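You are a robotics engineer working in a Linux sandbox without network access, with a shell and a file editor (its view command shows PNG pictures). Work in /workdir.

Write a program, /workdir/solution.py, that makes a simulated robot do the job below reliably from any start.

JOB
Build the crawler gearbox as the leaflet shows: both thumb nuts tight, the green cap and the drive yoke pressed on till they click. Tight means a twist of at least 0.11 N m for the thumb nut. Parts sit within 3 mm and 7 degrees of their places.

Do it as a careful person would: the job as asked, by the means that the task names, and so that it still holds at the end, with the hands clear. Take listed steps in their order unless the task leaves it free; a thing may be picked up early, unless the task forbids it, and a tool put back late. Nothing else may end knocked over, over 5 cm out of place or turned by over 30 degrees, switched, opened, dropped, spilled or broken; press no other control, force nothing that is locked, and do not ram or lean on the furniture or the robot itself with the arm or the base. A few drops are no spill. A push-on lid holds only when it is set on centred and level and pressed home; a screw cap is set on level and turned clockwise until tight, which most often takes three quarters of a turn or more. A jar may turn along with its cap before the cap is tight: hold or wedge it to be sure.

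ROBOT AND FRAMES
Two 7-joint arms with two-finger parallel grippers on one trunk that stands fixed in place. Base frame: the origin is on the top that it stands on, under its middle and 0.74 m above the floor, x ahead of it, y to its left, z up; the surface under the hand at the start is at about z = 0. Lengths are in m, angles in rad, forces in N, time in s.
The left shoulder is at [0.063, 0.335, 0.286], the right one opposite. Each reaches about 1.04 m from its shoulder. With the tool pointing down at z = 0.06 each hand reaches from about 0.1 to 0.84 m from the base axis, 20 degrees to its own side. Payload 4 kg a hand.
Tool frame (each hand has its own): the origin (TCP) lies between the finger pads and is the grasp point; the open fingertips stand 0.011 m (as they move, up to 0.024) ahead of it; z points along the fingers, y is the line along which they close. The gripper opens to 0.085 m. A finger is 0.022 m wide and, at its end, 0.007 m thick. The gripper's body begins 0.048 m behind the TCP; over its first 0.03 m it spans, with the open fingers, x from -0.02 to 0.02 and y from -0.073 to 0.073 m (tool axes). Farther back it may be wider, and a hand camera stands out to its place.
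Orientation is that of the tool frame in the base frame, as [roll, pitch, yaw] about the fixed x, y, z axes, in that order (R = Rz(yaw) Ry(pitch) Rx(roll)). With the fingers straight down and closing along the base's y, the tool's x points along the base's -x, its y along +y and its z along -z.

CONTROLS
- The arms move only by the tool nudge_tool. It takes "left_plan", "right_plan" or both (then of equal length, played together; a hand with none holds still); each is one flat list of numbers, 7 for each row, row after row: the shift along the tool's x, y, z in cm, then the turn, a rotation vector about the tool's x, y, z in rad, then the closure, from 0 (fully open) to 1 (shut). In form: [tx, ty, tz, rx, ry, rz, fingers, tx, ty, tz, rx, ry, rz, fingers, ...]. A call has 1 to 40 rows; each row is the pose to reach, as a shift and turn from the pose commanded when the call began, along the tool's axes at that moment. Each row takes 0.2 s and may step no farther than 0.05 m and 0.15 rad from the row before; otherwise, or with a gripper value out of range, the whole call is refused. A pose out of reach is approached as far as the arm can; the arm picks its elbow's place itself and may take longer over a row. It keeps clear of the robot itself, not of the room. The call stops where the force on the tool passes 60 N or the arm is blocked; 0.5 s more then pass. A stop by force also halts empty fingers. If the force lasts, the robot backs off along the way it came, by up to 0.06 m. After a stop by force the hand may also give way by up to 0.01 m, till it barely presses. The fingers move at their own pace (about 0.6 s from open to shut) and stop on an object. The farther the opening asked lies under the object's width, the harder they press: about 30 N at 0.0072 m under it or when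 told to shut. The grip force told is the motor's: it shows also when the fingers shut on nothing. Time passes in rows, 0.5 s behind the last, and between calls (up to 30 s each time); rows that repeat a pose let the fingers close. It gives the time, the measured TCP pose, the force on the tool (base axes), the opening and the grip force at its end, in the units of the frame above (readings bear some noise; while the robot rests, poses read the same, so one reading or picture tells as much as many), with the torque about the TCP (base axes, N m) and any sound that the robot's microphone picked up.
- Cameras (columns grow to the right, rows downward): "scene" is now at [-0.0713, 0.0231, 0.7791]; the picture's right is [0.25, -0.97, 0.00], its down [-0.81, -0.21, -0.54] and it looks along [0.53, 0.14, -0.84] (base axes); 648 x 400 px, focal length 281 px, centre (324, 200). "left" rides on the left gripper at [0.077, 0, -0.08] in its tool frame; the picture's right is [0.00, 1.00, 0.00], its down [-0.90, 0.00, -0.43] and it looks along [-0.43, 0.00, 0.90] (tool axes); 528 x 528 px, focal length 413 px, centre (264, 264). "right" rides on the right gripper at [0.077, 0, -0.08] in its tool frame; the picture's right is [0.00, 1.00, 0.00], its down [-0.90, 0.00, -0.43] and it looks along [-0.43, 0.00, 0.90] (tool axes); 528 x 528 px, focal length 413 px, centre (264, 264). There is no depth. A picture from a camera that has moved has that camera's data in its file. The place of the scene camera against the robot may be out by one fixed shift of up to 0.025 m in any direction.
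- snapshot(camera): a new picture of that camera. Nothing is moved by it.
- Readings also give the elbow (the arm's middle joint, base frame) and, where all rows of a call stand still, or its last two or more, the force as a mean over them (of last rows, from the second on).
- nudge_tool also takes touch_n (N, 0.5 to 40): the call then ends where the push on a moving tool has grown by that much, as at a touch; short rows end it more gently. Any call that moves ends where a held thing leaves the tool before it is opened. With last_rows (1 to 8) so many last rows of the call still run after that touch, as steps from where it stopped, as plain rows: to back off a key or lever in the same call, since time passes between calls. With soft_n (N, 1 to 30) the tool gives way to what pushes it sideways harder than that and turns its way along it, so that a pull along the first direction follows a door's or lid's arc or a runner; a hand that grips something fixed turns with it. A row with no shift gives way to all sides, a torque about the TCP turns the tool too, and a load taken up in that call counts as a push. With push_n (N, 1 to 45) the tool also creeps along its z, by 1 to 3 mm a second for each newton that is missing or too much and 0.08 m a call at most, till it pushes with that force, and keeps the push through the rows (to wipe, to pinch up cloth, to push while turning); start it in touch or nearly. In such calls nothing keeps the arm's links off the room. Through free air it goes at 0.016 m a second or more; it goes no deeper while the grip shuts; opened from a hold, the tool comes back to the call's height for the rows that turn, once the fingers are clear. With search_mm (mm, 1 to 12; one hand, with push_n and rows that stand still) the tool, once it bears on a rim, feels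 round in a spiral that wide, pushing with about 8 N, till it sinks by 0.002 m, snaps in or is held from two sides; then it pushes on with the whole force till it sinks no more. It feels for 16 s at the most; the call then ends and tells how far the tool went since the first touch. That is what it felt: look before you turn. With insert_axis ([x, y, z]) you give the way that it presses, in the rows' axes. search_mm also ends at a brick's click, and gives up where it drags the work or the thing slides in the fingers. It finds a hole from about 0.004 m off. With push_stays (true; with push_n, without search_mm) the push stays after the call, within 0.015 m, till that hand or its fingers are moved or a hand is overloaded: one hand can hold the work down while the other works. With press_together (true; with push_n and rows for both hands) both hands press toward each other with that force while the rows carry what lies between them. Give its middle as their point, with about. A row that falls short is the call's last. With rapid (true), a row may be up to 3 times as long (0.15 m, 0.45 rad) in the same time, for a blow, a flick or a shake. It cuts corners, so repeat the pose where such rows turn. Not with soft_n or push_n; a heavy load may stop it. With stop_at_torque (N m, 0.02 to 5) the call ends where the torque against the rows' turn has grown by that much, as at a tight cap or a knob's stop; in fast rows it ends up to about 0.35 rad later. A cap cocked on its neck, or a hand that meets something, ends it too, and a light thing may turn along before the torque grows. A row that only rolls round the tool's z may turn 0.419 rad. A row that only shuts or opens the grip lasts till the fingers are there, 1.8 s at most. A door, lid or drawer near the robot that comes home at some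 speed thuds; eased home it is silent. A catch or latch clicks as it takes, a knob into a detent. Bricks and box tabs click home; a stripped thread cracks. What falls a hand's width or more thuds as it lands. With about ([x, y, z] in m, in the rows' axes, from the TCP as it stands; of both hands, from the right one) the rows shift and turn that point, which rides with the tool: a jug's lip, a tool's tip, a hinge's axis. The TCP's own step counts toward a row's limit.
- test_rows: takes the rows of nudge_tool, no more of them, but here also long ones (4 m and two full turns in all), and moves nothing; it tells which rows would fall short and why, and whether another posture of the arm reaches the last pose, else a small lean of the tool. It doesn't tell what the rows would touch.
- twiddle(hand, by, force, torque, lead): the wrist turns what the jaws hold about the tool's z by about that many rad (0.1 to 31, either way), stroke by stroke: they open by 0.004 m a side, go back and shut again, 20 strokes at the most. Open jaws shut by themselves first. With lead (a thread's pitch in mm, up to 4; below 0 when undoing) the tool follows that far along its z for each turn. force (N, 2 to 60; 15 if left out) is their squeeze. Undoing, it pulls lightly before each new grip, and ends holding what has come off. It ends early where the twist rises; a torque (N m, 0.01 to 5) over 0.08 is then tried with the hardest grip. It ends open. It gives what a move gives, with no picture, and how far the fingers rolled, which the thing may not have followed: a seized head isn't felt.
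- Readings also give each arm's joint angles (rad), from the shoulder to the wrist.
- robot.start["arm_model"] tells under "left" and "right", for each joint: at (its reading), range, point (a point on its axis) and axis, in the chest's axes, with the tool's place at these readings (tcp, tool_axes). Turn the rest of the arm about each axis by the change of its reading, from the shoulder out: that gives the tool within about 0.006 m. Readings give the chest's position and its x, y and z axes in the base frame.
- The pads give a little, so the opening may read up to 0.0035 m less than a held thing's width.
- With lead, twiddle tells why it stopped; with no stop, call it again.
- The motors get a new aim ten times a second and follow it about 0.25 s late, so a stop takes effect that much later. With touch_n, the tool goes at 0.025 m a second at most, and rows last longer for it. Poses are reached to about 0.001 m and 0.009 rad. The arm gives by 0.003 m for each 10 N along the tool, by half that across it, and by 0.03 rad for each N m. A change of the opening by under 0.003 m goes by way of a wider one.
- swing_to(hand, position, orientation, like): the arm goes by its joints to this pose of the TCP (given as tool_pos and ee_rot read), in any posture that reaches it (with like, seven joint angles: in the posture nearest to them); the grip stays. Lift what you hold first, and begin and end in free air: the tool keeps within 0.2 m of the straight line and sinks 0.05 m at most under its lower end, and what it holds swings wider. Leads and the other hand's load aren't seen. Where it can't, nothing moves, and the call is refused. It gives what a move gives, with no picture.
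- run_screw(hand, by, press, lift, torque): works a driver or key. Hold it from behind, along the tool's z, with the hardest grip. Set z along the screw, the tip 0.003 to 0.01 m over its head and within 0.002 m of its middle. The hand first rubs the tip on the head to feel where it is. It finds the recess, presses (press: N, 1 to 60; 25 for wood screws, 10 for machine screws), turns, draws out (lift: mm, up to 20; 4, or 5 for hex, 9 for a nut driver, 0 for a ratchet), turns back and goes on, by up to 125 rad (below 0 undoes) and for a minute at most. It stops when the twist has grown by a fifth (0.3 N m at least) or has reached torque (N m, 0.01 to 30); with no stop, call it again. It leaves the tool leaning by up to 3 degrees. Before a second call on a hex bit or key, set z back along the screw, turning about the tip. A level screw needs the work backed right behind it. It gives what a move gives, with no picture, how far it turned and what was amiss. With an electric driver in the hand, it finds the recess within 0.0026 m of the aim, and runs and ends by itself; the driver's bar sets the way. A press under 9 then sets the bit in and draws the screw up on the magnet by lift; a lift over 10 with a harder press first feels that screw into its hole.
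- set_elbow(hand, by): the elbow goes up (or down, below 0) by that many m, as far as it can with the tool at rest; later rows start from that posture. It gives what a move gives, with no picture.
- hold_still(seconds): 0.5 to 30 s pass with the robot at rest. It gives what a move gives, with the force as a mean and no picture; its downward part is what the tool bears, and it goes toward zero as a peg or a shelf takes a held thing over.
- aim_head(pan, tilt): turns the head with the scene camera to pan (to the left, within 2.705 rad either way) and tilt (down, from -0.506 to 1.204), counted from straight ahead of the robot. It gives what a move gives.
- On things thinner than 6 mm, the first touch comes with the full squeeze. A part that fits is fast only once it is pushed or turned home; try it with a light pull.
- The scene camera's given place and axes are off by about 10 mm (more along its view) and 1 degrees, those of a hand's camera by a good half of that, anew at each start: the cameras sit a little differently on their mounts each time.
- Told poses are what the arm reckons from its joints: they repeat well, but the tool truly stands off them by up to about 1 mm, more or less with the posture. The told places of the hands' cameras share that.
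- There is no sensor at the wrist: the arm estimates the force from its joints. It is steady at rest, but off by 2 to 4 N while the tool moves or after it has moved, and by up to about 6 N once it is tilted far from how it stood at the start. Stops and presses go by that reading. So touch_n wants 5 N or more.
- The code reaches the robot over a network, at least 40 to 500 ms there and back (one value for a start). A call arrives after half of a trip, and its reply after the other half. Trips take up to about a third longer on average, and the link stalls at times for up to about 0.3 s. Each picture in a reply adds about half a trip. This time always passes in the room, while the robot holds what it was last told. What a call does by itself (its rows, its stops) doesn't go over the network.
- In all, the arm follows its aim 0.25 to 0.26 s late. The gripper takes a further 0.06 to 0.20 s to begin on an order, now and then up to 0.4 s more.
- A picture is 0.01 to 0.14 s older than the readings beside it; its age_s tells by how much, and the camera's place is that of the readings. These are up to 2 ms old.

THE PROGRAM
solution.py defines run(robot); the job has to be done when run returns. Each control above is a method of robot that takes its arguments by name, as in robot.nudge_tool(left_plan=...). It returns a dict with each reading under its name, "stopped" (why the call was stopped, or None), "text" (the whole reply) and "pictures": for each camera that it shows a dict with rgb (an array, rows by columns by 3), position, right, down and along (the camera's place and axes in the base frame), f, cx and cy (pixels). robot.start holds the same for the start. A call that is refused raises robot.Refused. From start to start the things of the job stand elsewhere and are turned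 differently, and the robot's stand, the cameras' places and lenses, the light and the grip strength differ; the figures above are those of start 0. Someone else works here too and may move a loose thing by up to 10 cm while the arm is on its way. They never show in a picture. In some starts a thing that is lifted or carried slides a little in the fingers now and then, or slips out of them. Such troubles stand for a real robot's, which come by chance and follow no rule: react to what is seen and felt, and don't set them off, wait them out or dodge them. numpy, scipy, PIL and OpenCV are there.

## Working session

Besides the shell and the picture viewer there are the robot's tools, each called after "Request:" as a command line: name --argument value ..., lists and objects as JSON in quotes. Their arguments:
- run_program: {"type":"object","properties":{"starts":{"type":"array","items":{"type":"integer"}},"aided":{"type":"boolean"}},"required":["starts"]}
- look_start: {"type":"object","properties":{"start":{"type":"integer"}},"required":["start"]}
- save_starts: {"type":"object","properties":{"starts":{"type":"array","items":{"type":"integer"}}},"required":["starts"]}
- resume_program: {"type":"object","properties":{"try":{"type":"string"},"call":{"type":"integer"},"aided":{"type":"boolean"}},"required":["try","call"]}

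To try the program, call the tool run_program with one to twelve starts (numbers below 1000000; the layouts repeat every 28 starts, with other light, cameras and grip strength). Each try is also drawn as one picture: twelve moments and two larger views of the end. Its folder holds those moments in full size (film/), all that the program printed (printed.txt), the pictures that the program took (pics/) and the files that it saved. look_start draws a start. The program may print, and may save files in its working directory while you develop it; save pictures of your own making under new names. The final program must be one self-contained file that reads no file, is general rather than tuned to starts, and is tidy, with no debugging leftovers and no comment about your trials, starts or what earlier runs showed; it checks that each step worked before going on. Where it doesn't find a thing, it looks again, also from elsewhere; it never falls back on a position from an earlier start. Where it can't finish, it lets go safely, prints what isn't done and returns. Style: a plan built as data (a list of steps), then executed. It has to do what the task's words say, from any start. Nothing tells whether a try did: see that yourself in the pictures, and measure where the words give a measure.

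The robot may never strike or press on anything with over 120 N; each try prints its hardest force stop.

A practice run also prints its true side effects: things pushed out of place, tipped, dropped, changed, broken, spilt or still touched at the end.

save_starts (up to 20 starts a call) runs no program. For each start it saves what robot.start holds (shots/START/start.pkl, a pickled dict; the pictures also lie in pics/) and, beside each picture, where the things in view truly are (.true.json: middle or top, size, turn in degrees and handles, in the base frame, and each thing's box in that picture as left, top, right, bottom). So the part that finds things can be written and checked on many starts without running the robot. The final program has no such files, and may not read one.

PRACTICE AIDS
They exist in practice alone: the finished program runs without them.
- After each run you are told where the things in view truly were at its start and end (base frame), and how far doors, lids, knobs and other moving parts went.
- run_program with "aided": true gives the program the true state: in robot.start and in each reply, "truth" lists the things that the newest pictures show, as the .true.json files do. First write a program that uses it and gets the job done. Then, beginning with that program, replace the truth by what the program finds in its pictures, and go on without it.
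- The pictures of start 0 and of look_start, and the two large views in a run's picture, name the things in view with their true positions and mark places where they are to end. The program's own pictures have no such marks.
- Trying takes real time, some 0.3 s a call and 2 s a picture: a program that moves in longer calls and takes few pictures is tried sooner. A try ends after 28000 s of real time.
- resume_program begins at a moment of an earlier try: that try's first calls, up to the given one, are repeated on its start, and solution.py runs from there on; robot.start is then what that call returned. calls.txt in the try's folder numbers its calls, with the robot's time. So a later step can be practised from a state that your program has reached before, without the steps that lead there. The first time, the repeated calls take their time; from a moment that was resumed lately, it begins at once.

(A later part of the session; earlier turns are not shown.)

```bash
cd /workdir && cat src/50_job.py src/90_run.py
```

```text
# ---------------------------------------------------------------------------
# Taking hold of a part
# ---------------------------------------------------------------------------

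LEANS = (-1.15, 0.66)


@dataclass(frozen=True)
class Approach:
    """How a part is taken: by which hand, how it is turned and set aside, what width the fingers meet
    and how far they open, the direction that it comes from, and by how much it then leans on to tip
    the part toward the upright. Only from a direct approach can the part be built in; an endwise
    one takes a lying part by its ends, to bring it into the open."""
    hand: Hand
    head: float
    lean: float
    aside: float
    width: float
    opening: float
    out: np.ndarray
    turn: float
    direct: bool
    endwise: bool

    def pose(self, part):
        """A direct approach has the usual grip. Else the pads cover as much of the part as they can
        while the fingertips stay off the ground, before and after the part is tipped."""
        kind = part.kind
        if self.direct:
            return Pose(part.frame.at(kind.tip * UP), self.head).back(fingertip_lead(self.width))
        low, top = (0, kind.height / MM) if self.endwise else kind.body[0][1:]
        line = part.frame.at(np.linspace(low, top, 9)[:, None] * MM * UP)
        pose = Pose(line[4], self.head, self.lean)
        line, corners = pose.frame.local(line), pose.frame.local(part.frame.at(kind.corners))
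        x, z = np.mgrid[-12:12.1:1, -10:16.1:0.5].reshape(2, -1) * MM
        inside = np.minimum(HALF_PAD - np.abs(line[:, :1] - x), z - line[:, 2:])
        merit = inside.clip(0, 4 * MM).mean(axis=0) - 0.03 * np.hypot(x - self.aside, z)
        may_drop = 3 * MM * kind.flat
        for lean, gap in ((self.lean, 0.5 * MM), (self.lean + self.turn, 0.5 * MM - may_drop)):
            up = Pose(ZERO, self.head, lean).frame.axes[2]
            merit -= (corners @ up).min() + gap > x * up[0] + z * up[2] - HALF_PAD * abs(up[0])
        best = merit.argmax()
        return pose.moved(pose.frame.axes @ (x[best], 0, z[best])).back(fingertip_lead(self.width))


def strain(lean):
    return np.interp(abs(lean), (0, 0.6, 1.2), (0, 4.8, 13))


def approaches(part, hand):
    """The ways in which a hand might take a part, each with a cost that does not yet count room."""
    kind, axis = part.kind, part.frame.axes[:, 2]
    heads = part.frame.yaw + np.arange(0, 2 * np.pi, np.pi if kind is BRIDGE else np.pi / 12)
    leans = (0.0, 0.25, 0.45, 0.65) + ((-0.3, -0.7, -1.0) if part.astray else ())
    for head, lean, aside, slack in itertools.product(heads, leans, (0.0, 5 * MM, -5 * MM), (12 * MM, 6 * MM)):
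        direct = not (part.astray or lean or aside)
        skew, tilt = abs(axis @ heading(head + QUARTER)), np.arctan2(axis @ heading(head), axis[2])
        out = UP if part.astray or kind.rest else turned(head, lean)[:, 2]
        width, endwise = kind.width, skew > 0.95
        tippings = [(wrap(goal - tilt), abs(np.sin(goal) if kind.reversible else goal / QUARTER))
                    for goal in ((0.0, QUARTER, -QUARTER, np.pi) if part.astray else (0.0,))]
        if endwise:
            width, skew, tippings = kind.height, np.hypot(axis @ heading(head), axis[2]), [(0.0, 1.1)]
        for turn, left in tippings:
            turn += np.clip(np.clip(lean + turn, -0.6, 0.6) - (lean + turn), -0.3, 0.3) * (abs(turn) > 0.6 and not kind.rest)
            if within(lean + turn, LEANS) and skew < (0.55 if kind.flat else 0.3) and not (aside and abs(turn) > 0.6):
                cost = (0.5 * abs(wrap(head - hand.along_base)) + strain(lean) + 2.5 * bool(aside)
                        + (strain(lean + turn) if part.astray else 7 * (not direct))
                        + 15 * skew + 30 * left + 4 * (slack < 10 * MM) + hand.parked * (0.5 + 3 * part.astray))
                yield cost, Approach(hand, head, lean, aside, width, width + slack, out, turn, direct, endwise)


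def ways_into_the_open(part, obstacles):
    """The straight ways, shortest first, by which a part could slide to where it has room all round."""
    ways = spread(0, 0.18, 5 * MM)[:, None, None] * CIRCLE
    gaps = obstacles.query(part.middle + ways)[0]
    passable = np.logical_and.accumulate(gaps > min(gaps[0, 0], part.kind.width / 2) - 1.5 * MM)
    arrived = passable & (obstacles.query(part.middle * (1, 1, 0) + ways)[0] > part.kind.width / 2 + 25 * MM)
    arrived[:4] = False
    return ways[arrived & (np.cumsum(arrived, axis=0) == 1)]


def sweeps(part, hands, table):
    """The ways in which a hand's shut fingertips can come down behind a part and push it into the open."""
    others, everything = table.obstacles(without=part), table.obstacles()
    corners = part.frame.at(part.kind.corners)
    for way in ways_into_the_open(part, others):
        along = way / np.linalg.norm(way)
        behind = part.middle + (((corners - part.middle) @ along).min() - 15 * MM) * along
        for aside, lean, quarters, hand in itertools.product((0, 5, -5, 10, -10), (0.0, 0.3, -0.3, 0.6), range(4), hands):
            tip = behind * (1, 1, 0) + aside * MM * np.cross(UP, along)
            tip[2] = max(corners[:, 2].min(), 0) + 2.5 * MM + HALF_PAD * abs(np.sin(lean))
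            start = Pose(tip, bearing_of(way) + quarters * QUARTER, lean).back(fingertip_lead(0))
            poses = [start.back(0.1), start, start.moved(way), start.moved(way).back(0.1)]
            if (all(map(hand.joints, poses)) and room(hand.way(poses[:2], 0.012), 0, everything) > 0
                    and room(hand.way(poses, 0.012), 0, others) > -1 * MM and hand.gets_to(poses[0], 0, everything)):
                yield hand, poses


@dataclass
class Grasp:
    """A part in a hand: its frame in the tool's axes and, as it is seen, in the camera's."""
    part: Part
    approach: Approach
    hold: Frame
    seen: Frame = None

    @property
    def hand(self):
        return self.approach.hand

    @property
    def frame(self):
        return self.hand.tool.carrying(self.hold)

    @property
    def middle(self):
        return self.frame.at(self.part.kind.height / 2 * UP)

    @property
    def holds(self):
        return abs(self.hand.opening - self.approach.width) < 4.5 * MM

    def pose_for(self, place, head):
        """The tool's pose that has the part's foot, upright, at this place."""
        pose = Pose(ZERO, head)
        return pose.moved(place - pose.frame.at(self.hold.origin))

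    def pose_to_rest(self, place, head):
        """The tool's pose that has the part, tipped as was planned, resting on this place."""
        pose = Pose(ZERO, head, self.approach.lean + self.approach.turn)
        corners = pose.frame.carrying(self.hold).at(self.part.kind.corners)
        return pose.moved(place - np.append(corners[:, :2].mean(axis=0), corners[:, 2].min()))

    def head_for(self, yaw, period, wanted):
        """The hand's heading, nearest to the one wanted, that gives the part this yaw."""
        return nearest(self.hand.pose.head + yaw - self.frame.yaw, period, wanted)

    def watch(self):
        """Look whether the part is still held, and follow it where it has slid along the fingers."""
        view, kind = self.hand.look(), self.part.kind
        if not self.holds:
            raise Trouble(f"the {kind.name} has slipped out")
        if self.seen is None:
            frame, _ = fit([view], kind.edges + kind.marks, self.frame, shifts(AHEAD, LEFT), 1.5 * MM)
        else:
            frame, slides = view.told.carrying(self.seen), np.linspace(-6, 6, 49) * MM
            support = votes([view], kind.edges + kind.marks, frame, -slides[:, None] * UP)
            slide = slides[np.argmax(support * (1 - 0.03 * np.abs(slides) / MM))]
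            frame, self.hold = frame.moved(-slide * UP), self.hold.moved(slide * UP)
        self.seen = view.told.relative(frame)


# ---------------------------------------------------------------------------
# The job
# ---------------------------------------------------------------------------

CRUISE = 88 * MM
NUT_TORQUE = 0.18
TRIES = 20


class Job:
    def __init__(self, robot):
        self.bench = Bench(robot)
        self.table = self.bench.table
        self.troubles = Trouble, robot.Refused
        self.grasp, self.way_out = None, UP
        self.lost_at, self.tried, self.had_trouble = None, [], False

    def penalty(self, hand, pose):
        """What was tried before in this step is chosen less readily."""
        return sum(6 for other, old in self.tried if other is hand and abs(wrap(old.head - pose.head)) < 0.4
                   and apart(old.position, pose.position) < 0.02)

    # Fetching a part

    def choose_part(self, kind):
        """The part of this kind to take next. One that has gone missing is looked for first."""
        base = self.bench.hand.base.origin
        if self.lost_at is not None:
            self.bench.seek(kind, self.lost_at)
            self.lost_at = None
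        if not self.table.listed(kind) and kind.rest:
            self.table.loose.append(Part(kind, self.table.rest_of(kind)))
        if not self.table.listed(kind):
            self.bench.look_again()
        if not self.table.listed(kind):
            self.bench.seek(kind, base)
        if not self.table.listed(kind):
            raise Trouble(f"no {kind.name} is in sight")
        return min(self.table.listed(kind),
                   key=lambda part: (not part.examined, self.table.amid_clutter(part), apart(part.middle, base)))

    def choose_approach(self, part):
        """The best way to take a part: as upright as can be, within easy reach, with room to spare.
        Where there is none, the part is looked at anew, and after that pushed into the open."""
        obstacles, least, best = self.table.obstacles(without=part), np.inf, None
        options = [option for hand in self.bench.hands for option in approaches(part, hand)]
        for cost, approach in sorted(options, key=lambda option: option[0]):
            if cost >= least:
                break
            hand, pose = approach.hand, approach.pose(part)
            above = pose.moved(0.1 * approach.out)
            way = [pose] + hand.line(pose, above, 0.012)
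            postures = [hand.joints(step) for step in way]
            if None in postures:
                continue
            spare = room(way, approach.opening, obstacles)
            cost += (np.interp(spare / MM, (-1, 3, 12), (28, 9, 0)) + self.penalty(hand, pose)
                     + 3 * max(0, abs(postures[0][6]) - 2) + 8 * max(0, abs(postures[0][3] - 1.7) - 0.6))
            if spare > -1 * MM and cost < least and hand.gets_to(above, approach.opening, obstacles):
                least, best = cost, approach
        if best is None:
            if self.had_trouble and (part.astray or not part.kind.rest) and part.kind is not BRIDGE:
                self.sweep(part)
            self.lose(part)
            raise Trouble(f"there is no room to take the {part.kind.name}")
        self.tried.append((best.hand, best.pose(part)))
        return best

    def sweep(self, part):
        untried = ((hand, poses) for hand, poses in sweeps(part, self.bench.hands, self.table)
                   if not self.penalty(hand, poses[1]))
        for hand, (above, start, end, _) in itertools.islice(untried, 1):
            self.tried.append((hand, start))
            self.bench.use(hand)
            hand.grip(0)
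            self.bench.go(above)
            self.way_out = -above.frame.axes[:, 2]
            hand.glide(start.back(0.03))
            if hand.feel(start) < 2 * MM:
                hand.feel(end, step=5 * MM)
                part.frame = part.frame.moved(hand.aim.position - start.position)

    def lose(self, part):
        """Strike a part off the list, so that it is looked for anew."""
        self.table.loose = [other for other in self.table.loose if other is not part]
        self.lost_at = part.middle

    def locate(self, part, approach):
        """Measure a part from straight above and from over its grasp; gives the approach to match."""
        kind, hand, known = part.kind, approach.hand, part.frame
        above = approach.pose(part).moved(0.1 * approach.out)
        beyond, obstacles = above.moved(-0.055 * heading(above.head)), self.table.obstacles()
        fits = room([beyond], approach.opening, obstacles) > 15 * MM and hand.gets_to(beyond, approach.opening, obstacles)
        views = [self.bench.look_from(beyond if fits else above)]
        self.table.note(views[0])
        if part not in self.table.loose:
            self.lost_at = known.origin if self.table.lacks(kind) else None
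        if part not in self.table.listed(kind) or apart(known.origin, part.frame.origin) > 8 * MM:
            raise Trouble(f"the {kind.name} is not where it was")
        motions = PLATE_MOTIONS if kind is BRIDGE else shifts(AHEAD, LEFT)
        part.frame, _ = fit(views, kind.edges, part.frame, motions, 3 * MM if part.examined else 8 * MM)
        if kind is BRIDGE:
            part.frame = right_way_round(views, kind.edges, part.frame)
            approach = replace(approach, head=nearest(part.frame.yaw, np.pi, approach.head))
        hand.glide(above)
        hand.swing(approach.pose(part).moved(0.045 * approach.out))
        views.append(hand.look())
        if kind is BRIDGE and (overturned := find_overturned_bridge(views, known)):
            part.frame = overturned
            return replace(approach, head=nearest(overturned.yaw, np.pi, approach.head), direct=False)
        part.frame, _ = fit(views, kind.edges, part.frame, motions)
        self.shares = [fit([view], kind.edges, part.frame, shifts(AHEAD, LEFT), 0)[1] for view in views]
        if (min(self.shares) < 0.25 or np.mean(self.shares) < kind.share) and not part.examined:
            self.lose(part)
            raise Trouble(f"the {kind.name} is not seen clearly")
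        if kind is YOKE:
            part.frame = find_prongs(views, part.frame)
        return approach

    def take(self, part):
        kind, approach = part.kind, self.choose_approach(part)
        hand = approach.hand
        self.bench.use(hand)
        hand.grip(approach.opening)
        if part.astray:
            self.bench.go(approach.pose(part).moved(0.1 * approach.out))
        else:
            self.way_out = approach.out
            approach = self.locate(part, approach)
        pose = approach.pose(part)
        hand.glide(pose.moved(0.03 * approach.out))
        allowed = (1 if approach.direct else 2.5) * MM
        if all(hand.feel(pose, step) > allowed for step in (4 * MM, 1.5 * MM)):
            self.lose(part)
            raise Trouble(f"the fingers touched something beside the {kind.name}")
        hand.grip(0)
        hold = hand.tool.relative(part.frame)
        grasp = Grasp(part, approach, hold.moved(-hand.tool.local(part.middle)[1] * LEFT))
        if not grasp.holds:
            self.lose(part)
            hand.grip(approach.opening)
            raise Trouble(f"the fingers did not close on the {kind.name}")
        self.table.loose.remove(part)
        self.grasp = grasp
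        if approach.direct:
            grasp.watch()

    def lift(self):
        grasp = self.grasp
        bottom = grasp.frame.at(grasp.part.kind.corners)[:, 2].min()
        height = grasp.hand.aim.position[2] - bottom + CRUISE
        grasp.hand.rise(self.way_out, max(height, 0.15) if grasp.approach.turn else height)
        self.way_out = UP

    def resting_poses(self):
        """Poses that put the held part down, best first: the bridge on its stand, any other part on
        a free spot from which it can be taken next."""
        grasp, hand, kind = self.grasp, self.grasp.hand, self.grasp.part.kind
        if kind is BRIDGE:
            stand = self.table.rest_of(BRIDGE)
            yield grasp.pose_to_rest(stand.origin, grasp.head_for(stand.yaw, np.pi, hand.along_base))
            return
        obstacles = self.table.obstacles()
        spots = self.table.cells[::3, ::3].reshape(-1, 3)
        free = obstacles.query(spots + 10 * MM * UP)[0] - kind.reach
        costs = (np.linalg.norm(spots[:, :2] - grasp.frame.origin[:2], axis=1) + 8 * np.maximum(0.035 - free, 0)
                 + 2 * np.maximum(np.linalg.norm(spots[:, :2] - np.clip(spots[:, :2], *OPEN_ZONE), axis=1) - 0.06, 0))
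        axis = grasp.pose_to_rest(ZERO, 0.0).frame.carrying(grasp.hold).axes[:, 2]
        lies = abs(axis[2]) < 0.7
        next_turn = bearing_of(axis) * (lies and (grasp.approach.endwise or not kind.reversible))
        next_lean = lies * (0.55 if kind.rest else 0.25)
        for index in [index for index in np.argsort(costs) if free[index] > 12 * MM and costs[index] < 1.0]:
            for turn in sorted(np.arange(-5, 7) * np.pi / 6, key=abs):
                pose = grasp.pose_to_rest(spots[index], hand.aim.head + turn)
                again = Pose(spots[index], pose.head + next_turn, next_lean).back(0.03)
                way, next_way = ([end.moved(z * UP) for z in (0.0, 0.05, 0.1)] for end in (pose, again))
                if (all(map(hand.at_ease, way)) and any(all(map(other.at_ease, next_way)) for other in self.bench.hands)
                        and room(way + next_way, max(kind.width, hand.opening) + 12 * MM, obstacles) > 12 * MM
                        and not self.penalty(hand, pose)):
                    yield pose

    def set_down(self):
        """Put the held part down by feel, tipped as was planned."""
        grasp, hand, kind = self.grasp, self.grasp.hand, self.grasp.part.kind
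        self.lift()
        obstacles = self.table.obstacles()
        for pose in itertools.chain(itertools.islice(self.resting_poses(), 60), [grasp.approach.pose(grasp.part)]):
            above = pose.at_height(max(hand.aim.position[2], pose.position[2] + CRUISE))
            if hand.route(hand.aim, above, hand.opening, obstacles):
                break
        self.tried.append((hand, pose))
        self.bench.go(above)
        hand.glide(pose.moved(12 * MM * UP))
        hand.feel(pose.moved(-4 * MM * UP), step=1.5 * MM)
        if not grasp.holds:
            raise Trouble(f"the {kind.name} has slipped out")
        upward = grasp.frame.axes[2, 2]
        if (abs(upward) if kind.reversible else upward) > 0.9:
            foot = np.append(grasp.middle[:2], kind.rest * (kind is BRIDGE))
            self.table.loose.append(Part(kind, Frame(foot, turned(grasp.frame.yaw))))
        else:
            self.lost_at = grasp.middle
        self.let_go()

    def hand_over(self):
        """Turn the held bridge over: it is raised on end, and the other hand takes it from its other face."""
        grasp, giver, width = self.grasp, self.grasp.hand, BRIDGE.width
        taker, obstacles = first_of(hand for hand in self.bench.hands if hand is not giver), self.table.obstacles()
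        giver.rise(UP, ROOM_TO_SWING)
        giver.travel(giver.facing, obstacles)
        taker.grip(width + 30 * MM)
        taker.travel(taker.facing, obstacles)
        try:
            giver.glide(Pose(MEETING, giver.facing.head, grasp.approach.lean + QUARTER).back(fingertip_lead(width)))
            pose = Pose(grasp.middle + 40 * MM * UP, taker.facing.head, QUARTER).back(fingertip_lead(width) - 7 * MM)
            taker.glide(pose.back(0.02))
            taker.glide(pose, step=5 * MM)
            taker.grip(0)
            passed = Grasp(grasp.part, replace(grasp.approach, hand=taker, lean=0.0), taker.tool.relative(grasp.frame))
            if not passed.holds:
                raise Trouble("the other hand did not get hold of the bridge")
            self.grasp, self.bench.hand = passed, taker
        finally:
            empty = giver if self.bench.hand is taker else taker
            empty.grip(width + 30 * MM)
            empty.glide(empty.facing)
            empty.park(obstacles)
        taker.glide(taker.facing)

    def let_go(self):
        hand, self.grasp = self.grasp.hand, None
        hand.grip(hand.opening + 8 * MM if hand.closure == 1 else hand.opening)
        hand.rise(UP, max(ABOVE_PARTS, hand.aim.position[2] + 0.03))

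    # Building a part in

    def bring(self, step):
        """Carry the held part over its pin or pocket. One that may be fast there already is not
        pulled off again, but only turned as it should be."""
        grasp, hand = self.grasp, self.grasp.hand
        period = {BRIDGE: 2 * np.pi, YOKE: np.pi}.get(step.kind)
        over_pin = apart(hand.base.local(grasp.frame.origin), (step.x, 0)) < 3 * MM
        if step.fastening and over_pin and step.seat + self.height_above(step) < step.mouth - 3 * MM:
            if period:
                hand.glide(replace(hand.aim, head=grasp.head_for(hand.base.yaw, period, hand.aim.head)))
            return
        self.lift()
        for either in self.bench.hands:
            either.clicked = False
        head = grasp.head_for(hand.base.yaw, period, hand.along_base) if period else hand.along_base
        self.bench.go(grasp.pose_for(hand.base.at([step.x, 0, CRUISE]), head))
        if step.mouth + 8 * MM < CRUISE:
            hand.glide(grasp.pose_for(hand.base.at([step.x, 0, step.mouth + 8 * MM]), head))
            hand.swing(hand.aim)

    def insert(self, step):
        """Feel the held part down onto its seat, searching where it sticks."""
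        grasp, hand = self.grasp, self.grasp.hand
        allowed = step.mouth - step.seat - 3 * MM if step.fastening else 2.5 * MM
        for move in ("feel", "search") * 3 + ("feel",):
            grasp.watch()
            if self.height_above(step) < allowed:
                return
            if move == "feel":
                hand.feel(hand.aim.moved(-(self.height_above(step) + 2 * MM) * UP))
            else:
                hand.play([hand.aim] * 3, push_n=10, search_mm=3)
            if self.height_above(step) < allowed and grasp.holds:
                return
        raise Trouble(f"the {step.name} does not go on")

    def height_above(self, step):
        return self.grasp.hand.base.local(self.grasp.frame.origin)[2] - step.seat

    def snap_on(self, step):
        """Press ever harder till the part has clicked. One that is home without a click is only
        reported, as a pull would draw its shaft out of the gears."""
        hand = self.grasp.hand
        for force in (10, 15, 15, 20, 25, None):
            if any(either.clicked for either in self.bench.hands):
                return
            if force:
                hand.play([hand.aim] * 8, push_n=force)
        self.grasp.watch()
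        if self.height_above(step) > 3 * MM:
            raise Trouble(f"the {step.name} does not click")
        print(f"{step.name}: pressed home, but no click was heard")

    def screw_down(self, step):
        """Turn the nut till the torque stops it, and a further try does not turn it on."""
        hand, stopped = self.grasp.hand, False
        for _ in range(8):
            stopped_before, (stopped, rolled) = stopped, hand.twiddle(25.0, NUT_TORQUE)
            if stopped and stopped_before and rolled < 1.5:
                return
        raise Trouble(f"the {step.name} does not get tight")

    def accept(self, step):
        """Tell from two views whether the part sits in its place; if so, count it as built in.
        One that sits too high or is wrongly turned is listed, to be taken again."""
        hand = self.bench.hand
        seat = Frame(hand.base.at([step.x, 0, step.seat]), hand.base.axes)
        views = self.bench.inspect(hand)
        frame = find_seated(views, step.kind, seat)
        if frame is None:
            return False
        self.lost_at = None
        self.table.loose = [part for part in self.table.loose if apart(part.middle, seat.origin) > 14 * MM]
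        frame = find_prongs(views, frame) if step.kind is YOKE else frame
        too_high = seat.local(frame.origin)[2] > 1.7 * MM and not step.fastening
        if too_high or abs(np.sin(frame.yaw - seat.yaw)) > 0.07:
            self.table.loose.append(Part(step.kind, frame, examined=True))
            return False
        self.table.built.append(Part(step.kind, seat))
        self.bench.remember(views)
        return True

    def attempt(self, step):
        """One go at a step; tells whether it is done. After trouble the part may have fallen into its
        place. A part that cannot be taken upright is first set down where it can."""
        if self.had_trouble and not step.fastening and self.accept(step):
            return True
        self.take(self.choose_part(step.kind))
        if step.kind is BRIDGE and self.grasp.frame.axes[2, 2] < 0:
            self.hand_over()
        if not self.grasp.approach.direct:
            self.set_down()
            return False
        self.bring(step)
        self.insert(step)
        if step.fastening:
            {"snap": self.snap_on, "screw": self.screw_down}[step.fastening](step)
        self.let_go()
        self.lost_at = self.bench.hand.base.at([step.x, 0, step.seat])
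        if not self.accept(step):
            raise Trouble(f"the {step.name} does not sit in its place")
        return True

    def recover(self):
        """Put down what is held or note where it was lost, and bring the hand up."""
        hand, grasp = self.bench.hand, self.grasp
        hand.play([hand.aim] * 3)
        if grasp and grasp.holds:
            self.set_down()
            return
        if grasp:
            part, self.grasp = grasp.part, None
            hand.grip(grasp.approach.width + 8 * MM)
            if part.kind.rest and not part.astray and apart(grasp.frame.origin, part.frame.origin) < 15 * MM:
                self.table.loose.append(replace(part, examined=False))
            else:
                self.lost_at = grasp.middle
        hand.rise(self.way_out, ABOVE_PARTS)
        self.way_out = UP

    def persist(self, name, action):
        """Repeat an action till it tells that it is done, clearing up after each trouble."""
        self.tried, self.had_trouble, untidy = [], False, False
        for _ in range(TRIES):
            try:
                if untidy:
                    self.recover()
                untidy = False
                if action():
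                    return True
            except self.troubles as trouble:
                print(f"{name}: {trouble}")
                self.had_trouble = untidy = True
        return False

    def prepare(self):
        self.bench.survey()
        return True

    def withdraw(self):
        self.recover()
        for hand in sorted(self.bench.hands, key=lambda hand: hand is not self.bench.hand):
            hand.park(self.table.obstacles())
        return True


def run(robot):
    job = Job(robot)
    steps = list(PLAN)
    if job.persist("looking over the table", job.prepare):
        while steps and job.persist(steps[0].name, partial(job.attempt, steps[0])):
            steps.pop(0)
    job.persist("withdrawing the hands", job.withdraw)
    print("Not done: " + ", ".join(step.name for step in steps) if steps else "The gearbox is built.")
```

```bash
cd /workdir && cat src/40_hand.py src/45_bench.py
```

```text
# ---------------------------------------------------------------------------
# The hands
# ---------------------------------------------------------------------------

FULL_OPENING = 0.0851
HALF_PAD = 11 * MM
CAMERA = np.array([0.077, 0, -0.08])
UPPER_ARM, FOREARM, WRIST = 0.4208, 0.3143, 0.3095
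GIVE = 0.3 * MM
MEETING = np.array([0.40, 0, 0.34])
OPEN_ZONE = np.array([[0.22, -0.17], [0.33, 0.17]])
ABOVE_PARTS, ROOM_TO_SWING, ABOVE_ALL = 0.12, 0.26, 0.40


@dataclass(frozen=True)
class Pose:
    """A pose of the tool: head is the way to its camera's side, toward which it may lean."""
    position: np.ndarray
    head: float
    lean: float = 0.0

    @cached_property
    def frame(self):
        return Frame(self.position, turned(self.head, self.lean) * (1, -1, -1))

    def moved(self, shift):
        return replace(self, position=self.position + shift)

    def back(self, distance):
        return self.moved(-distance * self.frame.axes[:, 2])

    def at_height(self, z):
        return self.moved((z - self.position[2]) * UP)

    @property
    def camera(self):
        return self.frame.at(CAMERA)

    @property
    def upright(self):
        return replace(self, lean=0.0)

    @property
    def gate(self):
        """The nearest pose in the middle of the table, where the hand is free to turn."""
        return replace(self, position=np.append(np.clip(self.position[:2], *OPEN_ZONE), self.position[2]))


def fingertip_lead(opening):
    """How far the fingertips stand ahead of the TCP."""
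    return np.interp(opening / MM, (0, 8, 17, 25, 34, 51, 68, 85), (24, 24.3, 24.4, 23.7, 23.1, 20.6, 16.8, 11)) * MM


def gripper_spheres(opening):
    """Spheres (x, y, z, radius) in the tool's frame that cover fingers, body, wrist and camera."""
    tip, half = fingertip_lead(opening) / MM, opening / 2 / MM
    spheres = [(x * side, (half + out) * finger, tip - back, radius)
               for finger in (-1, 1) for side in (-1, 1)
               for x, out, back, radius in ((2.5, 3.5, 3, 3.5), (7.5, 3.5, 3, 3.5), (6, 5, 12, 5), (5, 7, 23, 7),
                                            (6, 13, 37, 11), (6, 20, 54, 14), (4, 18, 74, 17))]
    spheres += [(0, 0, -z, radius) for z, radius in ((72, 24), (105, 42), (140, 46), (190, 48), (250, 48), (310, 55))]
    spheres += [(x, y, -95, 22) for x in (55, 80) for y in (-12, 12)]
    return np.array(spheres) * MM


def room(poses, opening, obstacles):
    """The least distance between the gripper at any of these poses and the obstacles."""
    spheres = gripper_spheres(opening)
    centres = np.array([pose.frame.at(spheres[:, :3]) for pose in poses])
    return (obstacles.query(centres, distance_upper_bound=0.08)[0] - spheres[:, 3]).min()


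def angle_about(axis, start, end):
    return np.arctan2(np.linalg.det([axis, start, end]), start @ end)


class Hand:
    """One arm with its gripper and camera. It keeps its own measure of where the base is."""

    def __init__(self, robot, side):
        self.robot, self.side, self.shoulder = robot, side, SHOULDERS[side]
        self.sign = 1 if side == "left" else -1
        self.mount, self.base, self.elbow_limit = np.zeros(6), None, 35 * MM
        self.closure, self.parked, self.stuck, self.clicked = 0.0, False, False, False
        self.offsets = []
        self.read(robot.start)
        self.aim = self.pose

    def read(self, reply):
        axes = Rotation.from_euler("xyz", reply[self.side + "_ee_rot"]).as_matrix()
        self.tool = Frame(np.array(reply[self.side + "_tool_pos"], float), axes)
        self.pose = Pose(self.tool.origin, np.arctan2(axes[0, 1], -axes[1, 1]), np.arctan2(-axes[2, 0], -axes[2, 2]))
        self.opening, self.angles = reply[self.side + "_opening"], reply[self.side + "_joint angles"]
        self.elbow = np.array(reply[self.side + "_elbow"], float)
        self.push = max(0.0, -axes[:, 2] @ reply[self.side + "_wrist_force"])
        self.clicked |= bool(re.search(r"heard:.*(snap|click)", reply["text"]))
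        return reply

    @property
    def along_base(self):
        """The heading along the base at which this hand works with ease."""
        return nearest(self.base.yaw, np.pi, -self.sign * QUARTER)

    @property
    def facing(self):
        """A pose high above this hand's side of the table, from which it can swing in to meet the other."""
        return Pose(MEETING + (0, 0.16 * self.sign, 0.08), self.sign * QUARTER)

    @property
    def elbow_drift(self):
        """How far the elbow has swung outward from where the plain posture has it."""
        wrist = self.tool.at(-WRIST * UP) - self.shoulder
        return self.sign * (self.elbow - self.shoulder) @ heading(bearing_of(wrist) + QUARTER)

    @property
    def elbow_room(self):
        """How far the elbow stands within the shoulder's line, beyond which there may be a wall."""
        return self.sign * (self.shoulder - self.elbow)[1]

    def joints(self, pose):
        """The arm's plain posture at a pose, with the elbow up. None where the pose is out of reach,
        or would take the arm across the head's post or farther outside the shoulder than its limit."""
        x, _, along = pose.frame.axes.T
        wrist = pose.position - WRIST * along - self.shoulder
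        span, azimuth = np.linalg.norm(wrist), bearing_of(wrist)
        across = -wrist[1] / self.shoulder[1]
        if (not 0.252 < span < 0.722 or apart(wrist, -2 * self.shoulder * LEFT) < 0.175
                or across > 1 and wrist[0] / across < -0.08):
            return None
        elbow = np.pi - np.arccos((UPPER_ARM ** 2 + FOREARM ** 2 - span ** 2) / (2 * UPPER_ARM * FOREARM))
        raised = np.arccos(wrist[2] / span) - np.arcsin(FOREARM * np.sin(elbow) / span)
        if max(self.sign * UPPER_ARM * np.sin(raised) * np.sin(azimuth), self.sign * wrist[1] + 0.03) > self.elbow_limit:
            return None
        _, hinge, forearm = turned(azimuth, raised + elbow).T
        wrist_hinge, bend = np.cross(forearm, along), np.arccos(forearm @ along)
        if abs(angle_about(forearm, hinge, wrist_hinge)) > 2.0:
            wrist_hinge, bend = -wrist_hinge, -bend
        twist, roll = angle_about(forearm, hinge, wrist_hinge), angle_about(along, np.cross(along, wrist_hinge), x)
        if abs(bend) > 2.0 or abs(roll) > 2.75:
            return None
        return [-self.sign * azimuth, raised, 0.0, elbow, self.sign * twist, bend, self.sign * roll]

    def at_ease(self, pose):
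        """Whether a pose lies well within the limits of the elbow and the wrist."""
        posture = self.joints(pose)
        return posture is not None and posture[3] < 2.3 and abs(posture[6]) < 2.5

    def line(self, start, end, step):
        """Poses on the straight way from start to end, turned so that the wrist does not wind up."""
        first, last = (bearing_of(pose.position - self.shoulder) for pose in (start, end))
        turn = wrap(end.head - last) - wrap(start.head - first) + wrap(last - first)
        if abs(wrap(turn)) < 0.1:
            turn = wrap(turn)
        count = np.ceil(max(np.linalg.norm(end.position - start.position) / step,
                            np.hypot(turn, end.lean - start.lean) / 0.13, 1))
        return [Pose(start.position + (end.position - start.position) * share, start.head + turn * share,
                     start.lean + (end.lean - start.lean) * share) for share in np.arange(1, count + 1) / count]

    def way(self, waypoints, step=0.03):
        return [pose for start, end in zip(waypoints, waypoints[1:]) for pose in self.line(start, end, step)]

    def route(self, start, end, opening, obstacles):
        """The waypoints of the simplest free way above the parts, or None. Where it must, the hand
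        comes upright first, and goes by the middle of the table."""
        def ways_out(pose):
            pose = pose.at_height(max(high if high < ROOM_TO_SWING else low, ABOVE_PARTS))
            return ([pose], [pose, pose.upright], [pose, pose.upright, pose.upright.gate],
                    [pose, pose.gate, pose.upright.gate], [pose, self.middle_for(pose)])

        low, high = sorted((start.position[2], end.position[2]))
        margin = min(15 * MM, room([start, end], opening, obstacles) - 2 * MM)
        for out, back in sorted(itertools.product(ways_out(start), ways_out(end)), key=lambda pair: sum(map(len, pair))):
            waypoints = out + back[::-1] + [end]
            way = self.way([start] + waypoints)[2:]
            if all(map(self.joints, way)) and room(way, opening, obstacles) > margin:
                return waypoints
        return None

    def middle_for(self, pose):
        """An easy pose in the middle of the table from which to make for this one."""
        return replace(pose.upright.moved(AHEAD).gate, head=-self.sign * QUARTER)

    def gets_to(self, pose, opening, obstacles):
        return bool(self.joints(pose) and self.route(self.middle_for(pose), pose, opening, obstacles))

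    def rows(self, poses):
        rows = []
        for pose in poses:
            step = self.aim.frame.relative(pose.frame)
            rows += [*(step.origin * 100), *Rotation.from_matrix(step.axes).as_rotvec(), self.closure]
        return {self.side + "_plan": [float(value) for value in rows]}

    def play(self, poses, **options):
        """Run through the poses in one call; tells why it ended before the last, if it did."""
        reply = self.read(self.robot.nudge_tool(**self.rows(poses), **options))
        short = np.linalg.norm(self.pose.position - poses[-1].position) > 8 * MM
        ended = reply["stopped"] or ("out of reach" if short else None)
        if "push_n" in options:
            self.aim = self.pose.back(-GIVE * self.push)
        else:
            self.aim = self.pose if ended else poses[-1]
        return ended

    def glide(self, *waypoints, step=0.03):
        """Go through free air by straight lines, in stretches that are short where the elbow has little room."""
        way = self.way((self.aim,) + waypoints, step)
        while way:
            if abs(self.elbow_drift) > 0.125 or self.elbow_drift > max(0.02, self.elbow_room):
                self.tuck_elbow()
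            count = int(np.clip(2 + self.elbow_room / 0.02, 2, 10))
            stretch, way = way[:count], way[count:]
            if ended := self.play(stretch + stretch[-1:]):
                self.stuck = ended == "out of reach"
                raise Trouble(f"the {self.side} hand did not get there: {ended}")

    def tuck_elbow(self):
        posture = self.joints(self.aim)
        if posture and min(posture[5], self.angles[5]) > 0.3 and np.abs(np.subtract(posture, self.angles)).max() < 0.9:
            self.swing(self.aim)
        else:
            self.read(self.robot.set_elbow(hand=self.side, by=0.2))

    def rise(self, direction, z):
        """Draw away from the parts, slowly at first, till the TCP is at least this high."""
        if self.aim.position[2] < z:
            self.glide(self.aim.moved(0.02 * direction), step=0.01)
            self.glide(self.aim.moved(max(0.0, z - self.aim.position[2]) / direction[2] * direction))

    def swing(self, pose):
        """Go by the joints, which ends exactly at the pose and in the plain posture; where the arm
        finds no such way, by rows."""
        like = self.joints(pose)
        if like is None:
            raise Trouble(f"out of the {self.side} hand's reach")
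        angles = Rotation.from_matrix(pose.frame.axes).as_euler("xyz")
        try:
            ended = self.read(self.robot.swing_to(hand=self.side, position=pose.position.tolist(),
                                                  orientation=angles.tolist(), like=list(map(float, like))))["stopped"]
            self.aim = self.pose if ended else pose
        except self.robot.Refused:
            ended = self.play(self.line(self.aim, pose, 0.04))
        if ended:
            raise Trouble(f"the {self.side} hand did not get there: {ended}")

    def travel(self, pose, obstacles):
        """Go to a pose above the things on the table. Only a far leaning hand is left as it comes."""
        waypoints = None if self.parked or self.stuck else self.route(self.aim, pose, self.opening, obstacles)
        if waypoints is None:
            self.play(self.line(self.aim, self.aim.at_height(max(self.aim.position[2], ROOM_TO_SWING)), 0.02))
            self.swing(self.middle_for(pose).at_height(ABOVE_ALL))
            self.parked = self.stuck = False
            waypoints = self.route(self.aim, pose, self.opening, obstacles)
        if waypoints is None:
            raise Trouble(f"there is no free way for the {self.side} hand")
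        self.glide(*waypoints)
        if pose.lean > -0.35:
            self.straighten(pose)

    def straighten(self, pose):
        """Swing into the plain posture; where the arm is far from it, high above the table."""
        if np.abs(np.subtract(self.joints(pose), self.angles)).max() > 0.9 and pose.position[2] < ROOM_TO_SWING:
            high = pose.at_height(ROOM_TO_SWING)
            self.glide(high)
            self.swing(high)
            self.glide(pose)
        self.swing(pose)

    def park(self, obstacles):
        if not self.parked:
            if self.aim.position[2] < ROOM_TO_SWING:
                self.travel(self.middle_for(self.aim).at_height(max(self.aim.position[2], ABOVE_PARTS)), obstacles)
            self.glide(self.aim.at_height(max(ABOVE_ALL, self.aim.position[2])))
            self.swing(Pose(np.array([0.5, 0.33 * self.sign, 0.6]), 0.0, -0.6))
            self.parked = True

    def feel(self, pose, step=2.5 * MM):
        """Go slowly toward a pose, till a touch ends the way; tells how much of it is left."""
        start, way = self.aim, pose.position - self.aim.position
        if self.play(self.line(start, pose, step) + [pose], touch_n=6.0):
            self.aim = start.moved(way * ((self.pose.position - start.position) @ way) / (way @ way))
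        return np.linalg.norm(pose.position - self.aim.position)

    def grip(self, opening):
        self.closure = float(np.clip(1 - opening / FULL_OPENING, 0, 1))
        self.play([self.aim] * 3)

    def twiddle(self, angle, torque):
        """Turn a nut on its thread; tells whether it stopped at the torque, and how far it rolled."""
        reply = self.read(self.robot.twiddle(hand=self.side, by=angle, lead=1.0, torque=torque))
        self.aim, self.closure = self.pose, float(np.clip(1 - self.opening / FULL_OPENING, 0, 1))
        return "torque asked for" in (reply["stopped"] or ""), abs(reply["fingers rolled"])

    def look(self):
        """A view whose place agrees with the tool's readings, from which the told one stands a little off."""
        self.play([self.aim] * 2)
        picture = self.robot.snapshot(camera=self.side)["pictures"][self.side]
        self.offsets.append(picture["position"] - self.tool.at(CAMERA))
        return View(dict(picture, position=picture["position"] - np.median(self.offsets, axis=0)), self.mount)


# ---------------------------------------------------------------------------
# Looking over the table
# ---------------------------------------------------------------------------

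SURVEY = ((0.34, 0.12, 1.57), (0.34, 0.30, -1.57), (0.22, 0.22, 0.0), (0.20, 0.02, -0.3))


class Bench:
    """The two hands, of which one works at a time, and what their cameras have seen."""

    def __init__(self, robot):
        self.hands = [Hand(robot, "left"), Hand(robot, "right")]
        self.hand = self.hands[0]
        self.table = Table()
        self.asides, self.overviews = itertools.cycle((0.0, 0.018, -0.015, -0.005, 0.01)), {}
        self.slants = itertools.cycle((0.0, 0.5, -0.5))
        self.inspector, self.earlier, self.earlier_loose = None, [], None

    def use(self, hand):
        for other in self.hands:
            if other is not hand:
                other.park(self.table.obstacles())
        self.hand = hand

    def go(self, pose):
        self.hand.travel(pose, self.table.obstacles())

    def look_from(self, pose):
        self.go(pose)
        return self.hand.look()

    def look_around(self, hand, aside):
        """Views of this hand's half of the table; with another aside, from a little elsewhere."""
        self.use(hand)
        hand.park(self.table.obstacles())
        hand.grip(FULL_OPENING)
        poses = [Pose(np.array([x, (y + aside) * hand.sign, 0.33]), (head + 8 * aside) * hand.sign)
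                 for x, y, head in SURVEY]
        views = [self.look_from(poses[0])]
        for pose in poses[1:]:
            hand.glide(pose)
            views.append(hand.look())
        return views

    def survey(self):
        """Calibrate the cameras, list the parts, map the obstacles and look at the empty base."""
        views, aside = [], next(self.asides)
        for hand in self.hands:
            own = self.look_around(hand, aside)
            if hand.base is None:
                self.calibrate(views + own)
                for view in own:
                    view.set_mount(hand.mount)
            self.overviews[hand] = aside, own
            views += own
        rack = find_rack(views)
        self.table.loose = find_shafts(views, rack)
        for view in views:
            self.table.note(view)
        if not self.table.listed(BRIDGE):
            raise Trouble("the bridge is not seen")
        self.table.map_out(views, self.hand.base, rack)
        for hand in self.hands:
            hand.elbow_limit = max(hand.elbow_limit, max(hand.sign * (self.table.edges - hand.shoulder[1])) - 0.07)
        self.remember(self.inspect(self.hand))

    def look_again(self):
        """Bring the list of loose parts up to date with new views of the whole table."""
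        aside = next(self.asides)
        for hand in self.hands:
            for view in self.look_around(hand, aside):
                self.table.note(view)

    def calibrate(self, survey):
        hand, base = self.hand, first_of(map(find_base, survey))
        if base is None:
            raise Trouble("the gearbox's base is not seen")
        sightings, outward = [], bearing_of(base.origin - hand.shoulder)
        for head in outward + hand.sign * np.array([2.4, 0.8, -0.8, -2.4]):
            view = self.look_from(Pose(base.origin * (1, 1, 0) + 0.18 * UP + 0.04 * heading(head), head))
            seen = find_base(view)
            sightings += screw_sightings(view, seen) if seen else []
        hand.mount, base = calibrate(sightings, base)
        along = nearest(base.yaw, np.pi, outward)
        for x, z, head in ((STUDS[0], 0.12, along), (STUDS[1], 0.12, along), (0, 0.085, along),
                           (0, 0.085, outward + hand.sign * 2.4)):
            sightings += screw_sightings(self.look_from(Pose(base.at([x, 0, z]), head)), base)
        hand.mount, hand.base = calibrate(sightings, base)

    def inspect(self, hand):
        """Views of the gearbox from both sides, always from the same places."""
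        self.use(hand)
        hand.grip(FULL_OPENING)
        return [self.look_from(Pose(hand.base.at(0.14 * UP) - 0.02 * heading(head), head))
                for head in hand.along_base + np.array([-1.4, 1.4])]

    def remember(self, views):
        """Keep views of the gearbox as it should be, to tell later what has fallen onto it."""
        self.slants = itertools.cycle((0.0, 0.5, -0.5))
        self.inspector, self.earlier = self.hand, views
        self.earlier_loose = np.concatenate([self.table.clutter] + [part.outline for part in self.table.loose])

    def vantages(self, hand, place, slant):
        """Poses from which a hand can look at a place closely, from up to three sides."""
        obstacles = self.table.obstacles()

        def free(pose):
            return (hand.at_ease(pose) and room([pose], FULL_OPENING, obstacles) > 12 * MM
                    and hand.gets_to(pose, FULL_OPENING, obstacles))

        choices = list(itertools.product((0.115, 0.17), (0.15, -0.2, 0.45), (0.0, 0.4, -0.4, 0.8, -0.8)))
        sides = [[Pose(place, side + aside, lean).back(distance) for distance, lean, aside in choices]
                 for side in bearing_of(place - hand.shoulder) + np.array([-2.0, 0.0, 2.0]) + slant]
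        found = list(filter(None, (first_of(filter(free, poses)) for poses in sides)))
        if len(found) == 1:
            others = (pose for poses in sides for pose in poses if apart(pose.camera, found[0].camera) > 0.06)
            found += itertools.islice(filter(free, others), 1)
        return found

    def leads(self, kind, near, changes):
        """Places where a missing part may lie: what has changed on and around the gearbox, the
        place where it was last, and what has changed on the rest of the table. Changes in another
        colour than its own come last, as it may show only its rim."""
        def nearest_of(novelties, in_colour=True):
            places = filter(self.table.covers, places_of(kind, novelties, in_colour))
            return sorted(places, key=lambda place: apart(place, near))[:12]

        yield from nearest_of(changes)
        yield np.append(near[:2], 12 * MM)
        known = np.concatenate([part.outline for part in self.table.loose + self.table.built + self.table.rests])
        halves = []
        for hand in sorted(self.hands, key=lambda hand: -hand.sign * near[1]):
            aside, earlier = self.overviews[hand]
            views = self.look_around(hand, aside)
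            halves.append([Novelty.since(view, old, known) for view, old in zip(views, earlier)])
            yield from nearest_of(halves[-1])
        for novelties in halves + [changes]:
            yield from nearest_of(novelties, in_colour=False)

    def seek(self, kind, near):
        """Find a part that has fallen or was moved, on the gearbox or on the table, and list it."""
        changes = [Novelty.since(view, earlier, self.earlier_loose)
                   for view, earlier in zip(self.inspect(self.inspector), self.earlier)]
        examined, slant = [], next(self.slants)
        for place in self.leads(kind, near, changes):
            if all(np.linalg.norm(place - other) > 12 * MM for other in examined):
                examined.append(place)
                if part := self.examine(kind, place, changes, slant):
                    self.table.loose.append(part)
                    return

    def examine(self, kind, place, changes, slant):
        """Look closely at a place; gives the part of this kind that lies there, or None."""
        options = [(hand, self.vantages(hand, place, slant)) for hand in self.hands]
        hand, poses = max(options, key=lambda option: (len(option[1]), option[0] is self.inspector))
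        self.use(hand)
        hand.grip(FULL_OPENING)
        views, changes = [self.look_from(pose) for pose in poses], changes * (hand is self.inspector)
        known = self.table.points() if kind is BRIDGE else self.table.points_not_blue()
        novelties = [Novelty.besides(view, known, blue_too=kind is not BRIDGE) for view in views] + changes
        novelties = list(filter(None, (novelty.around(kind, place) for novelty in novelties)))
        return find_stray(kind, novelties, views, self.table.points())
```

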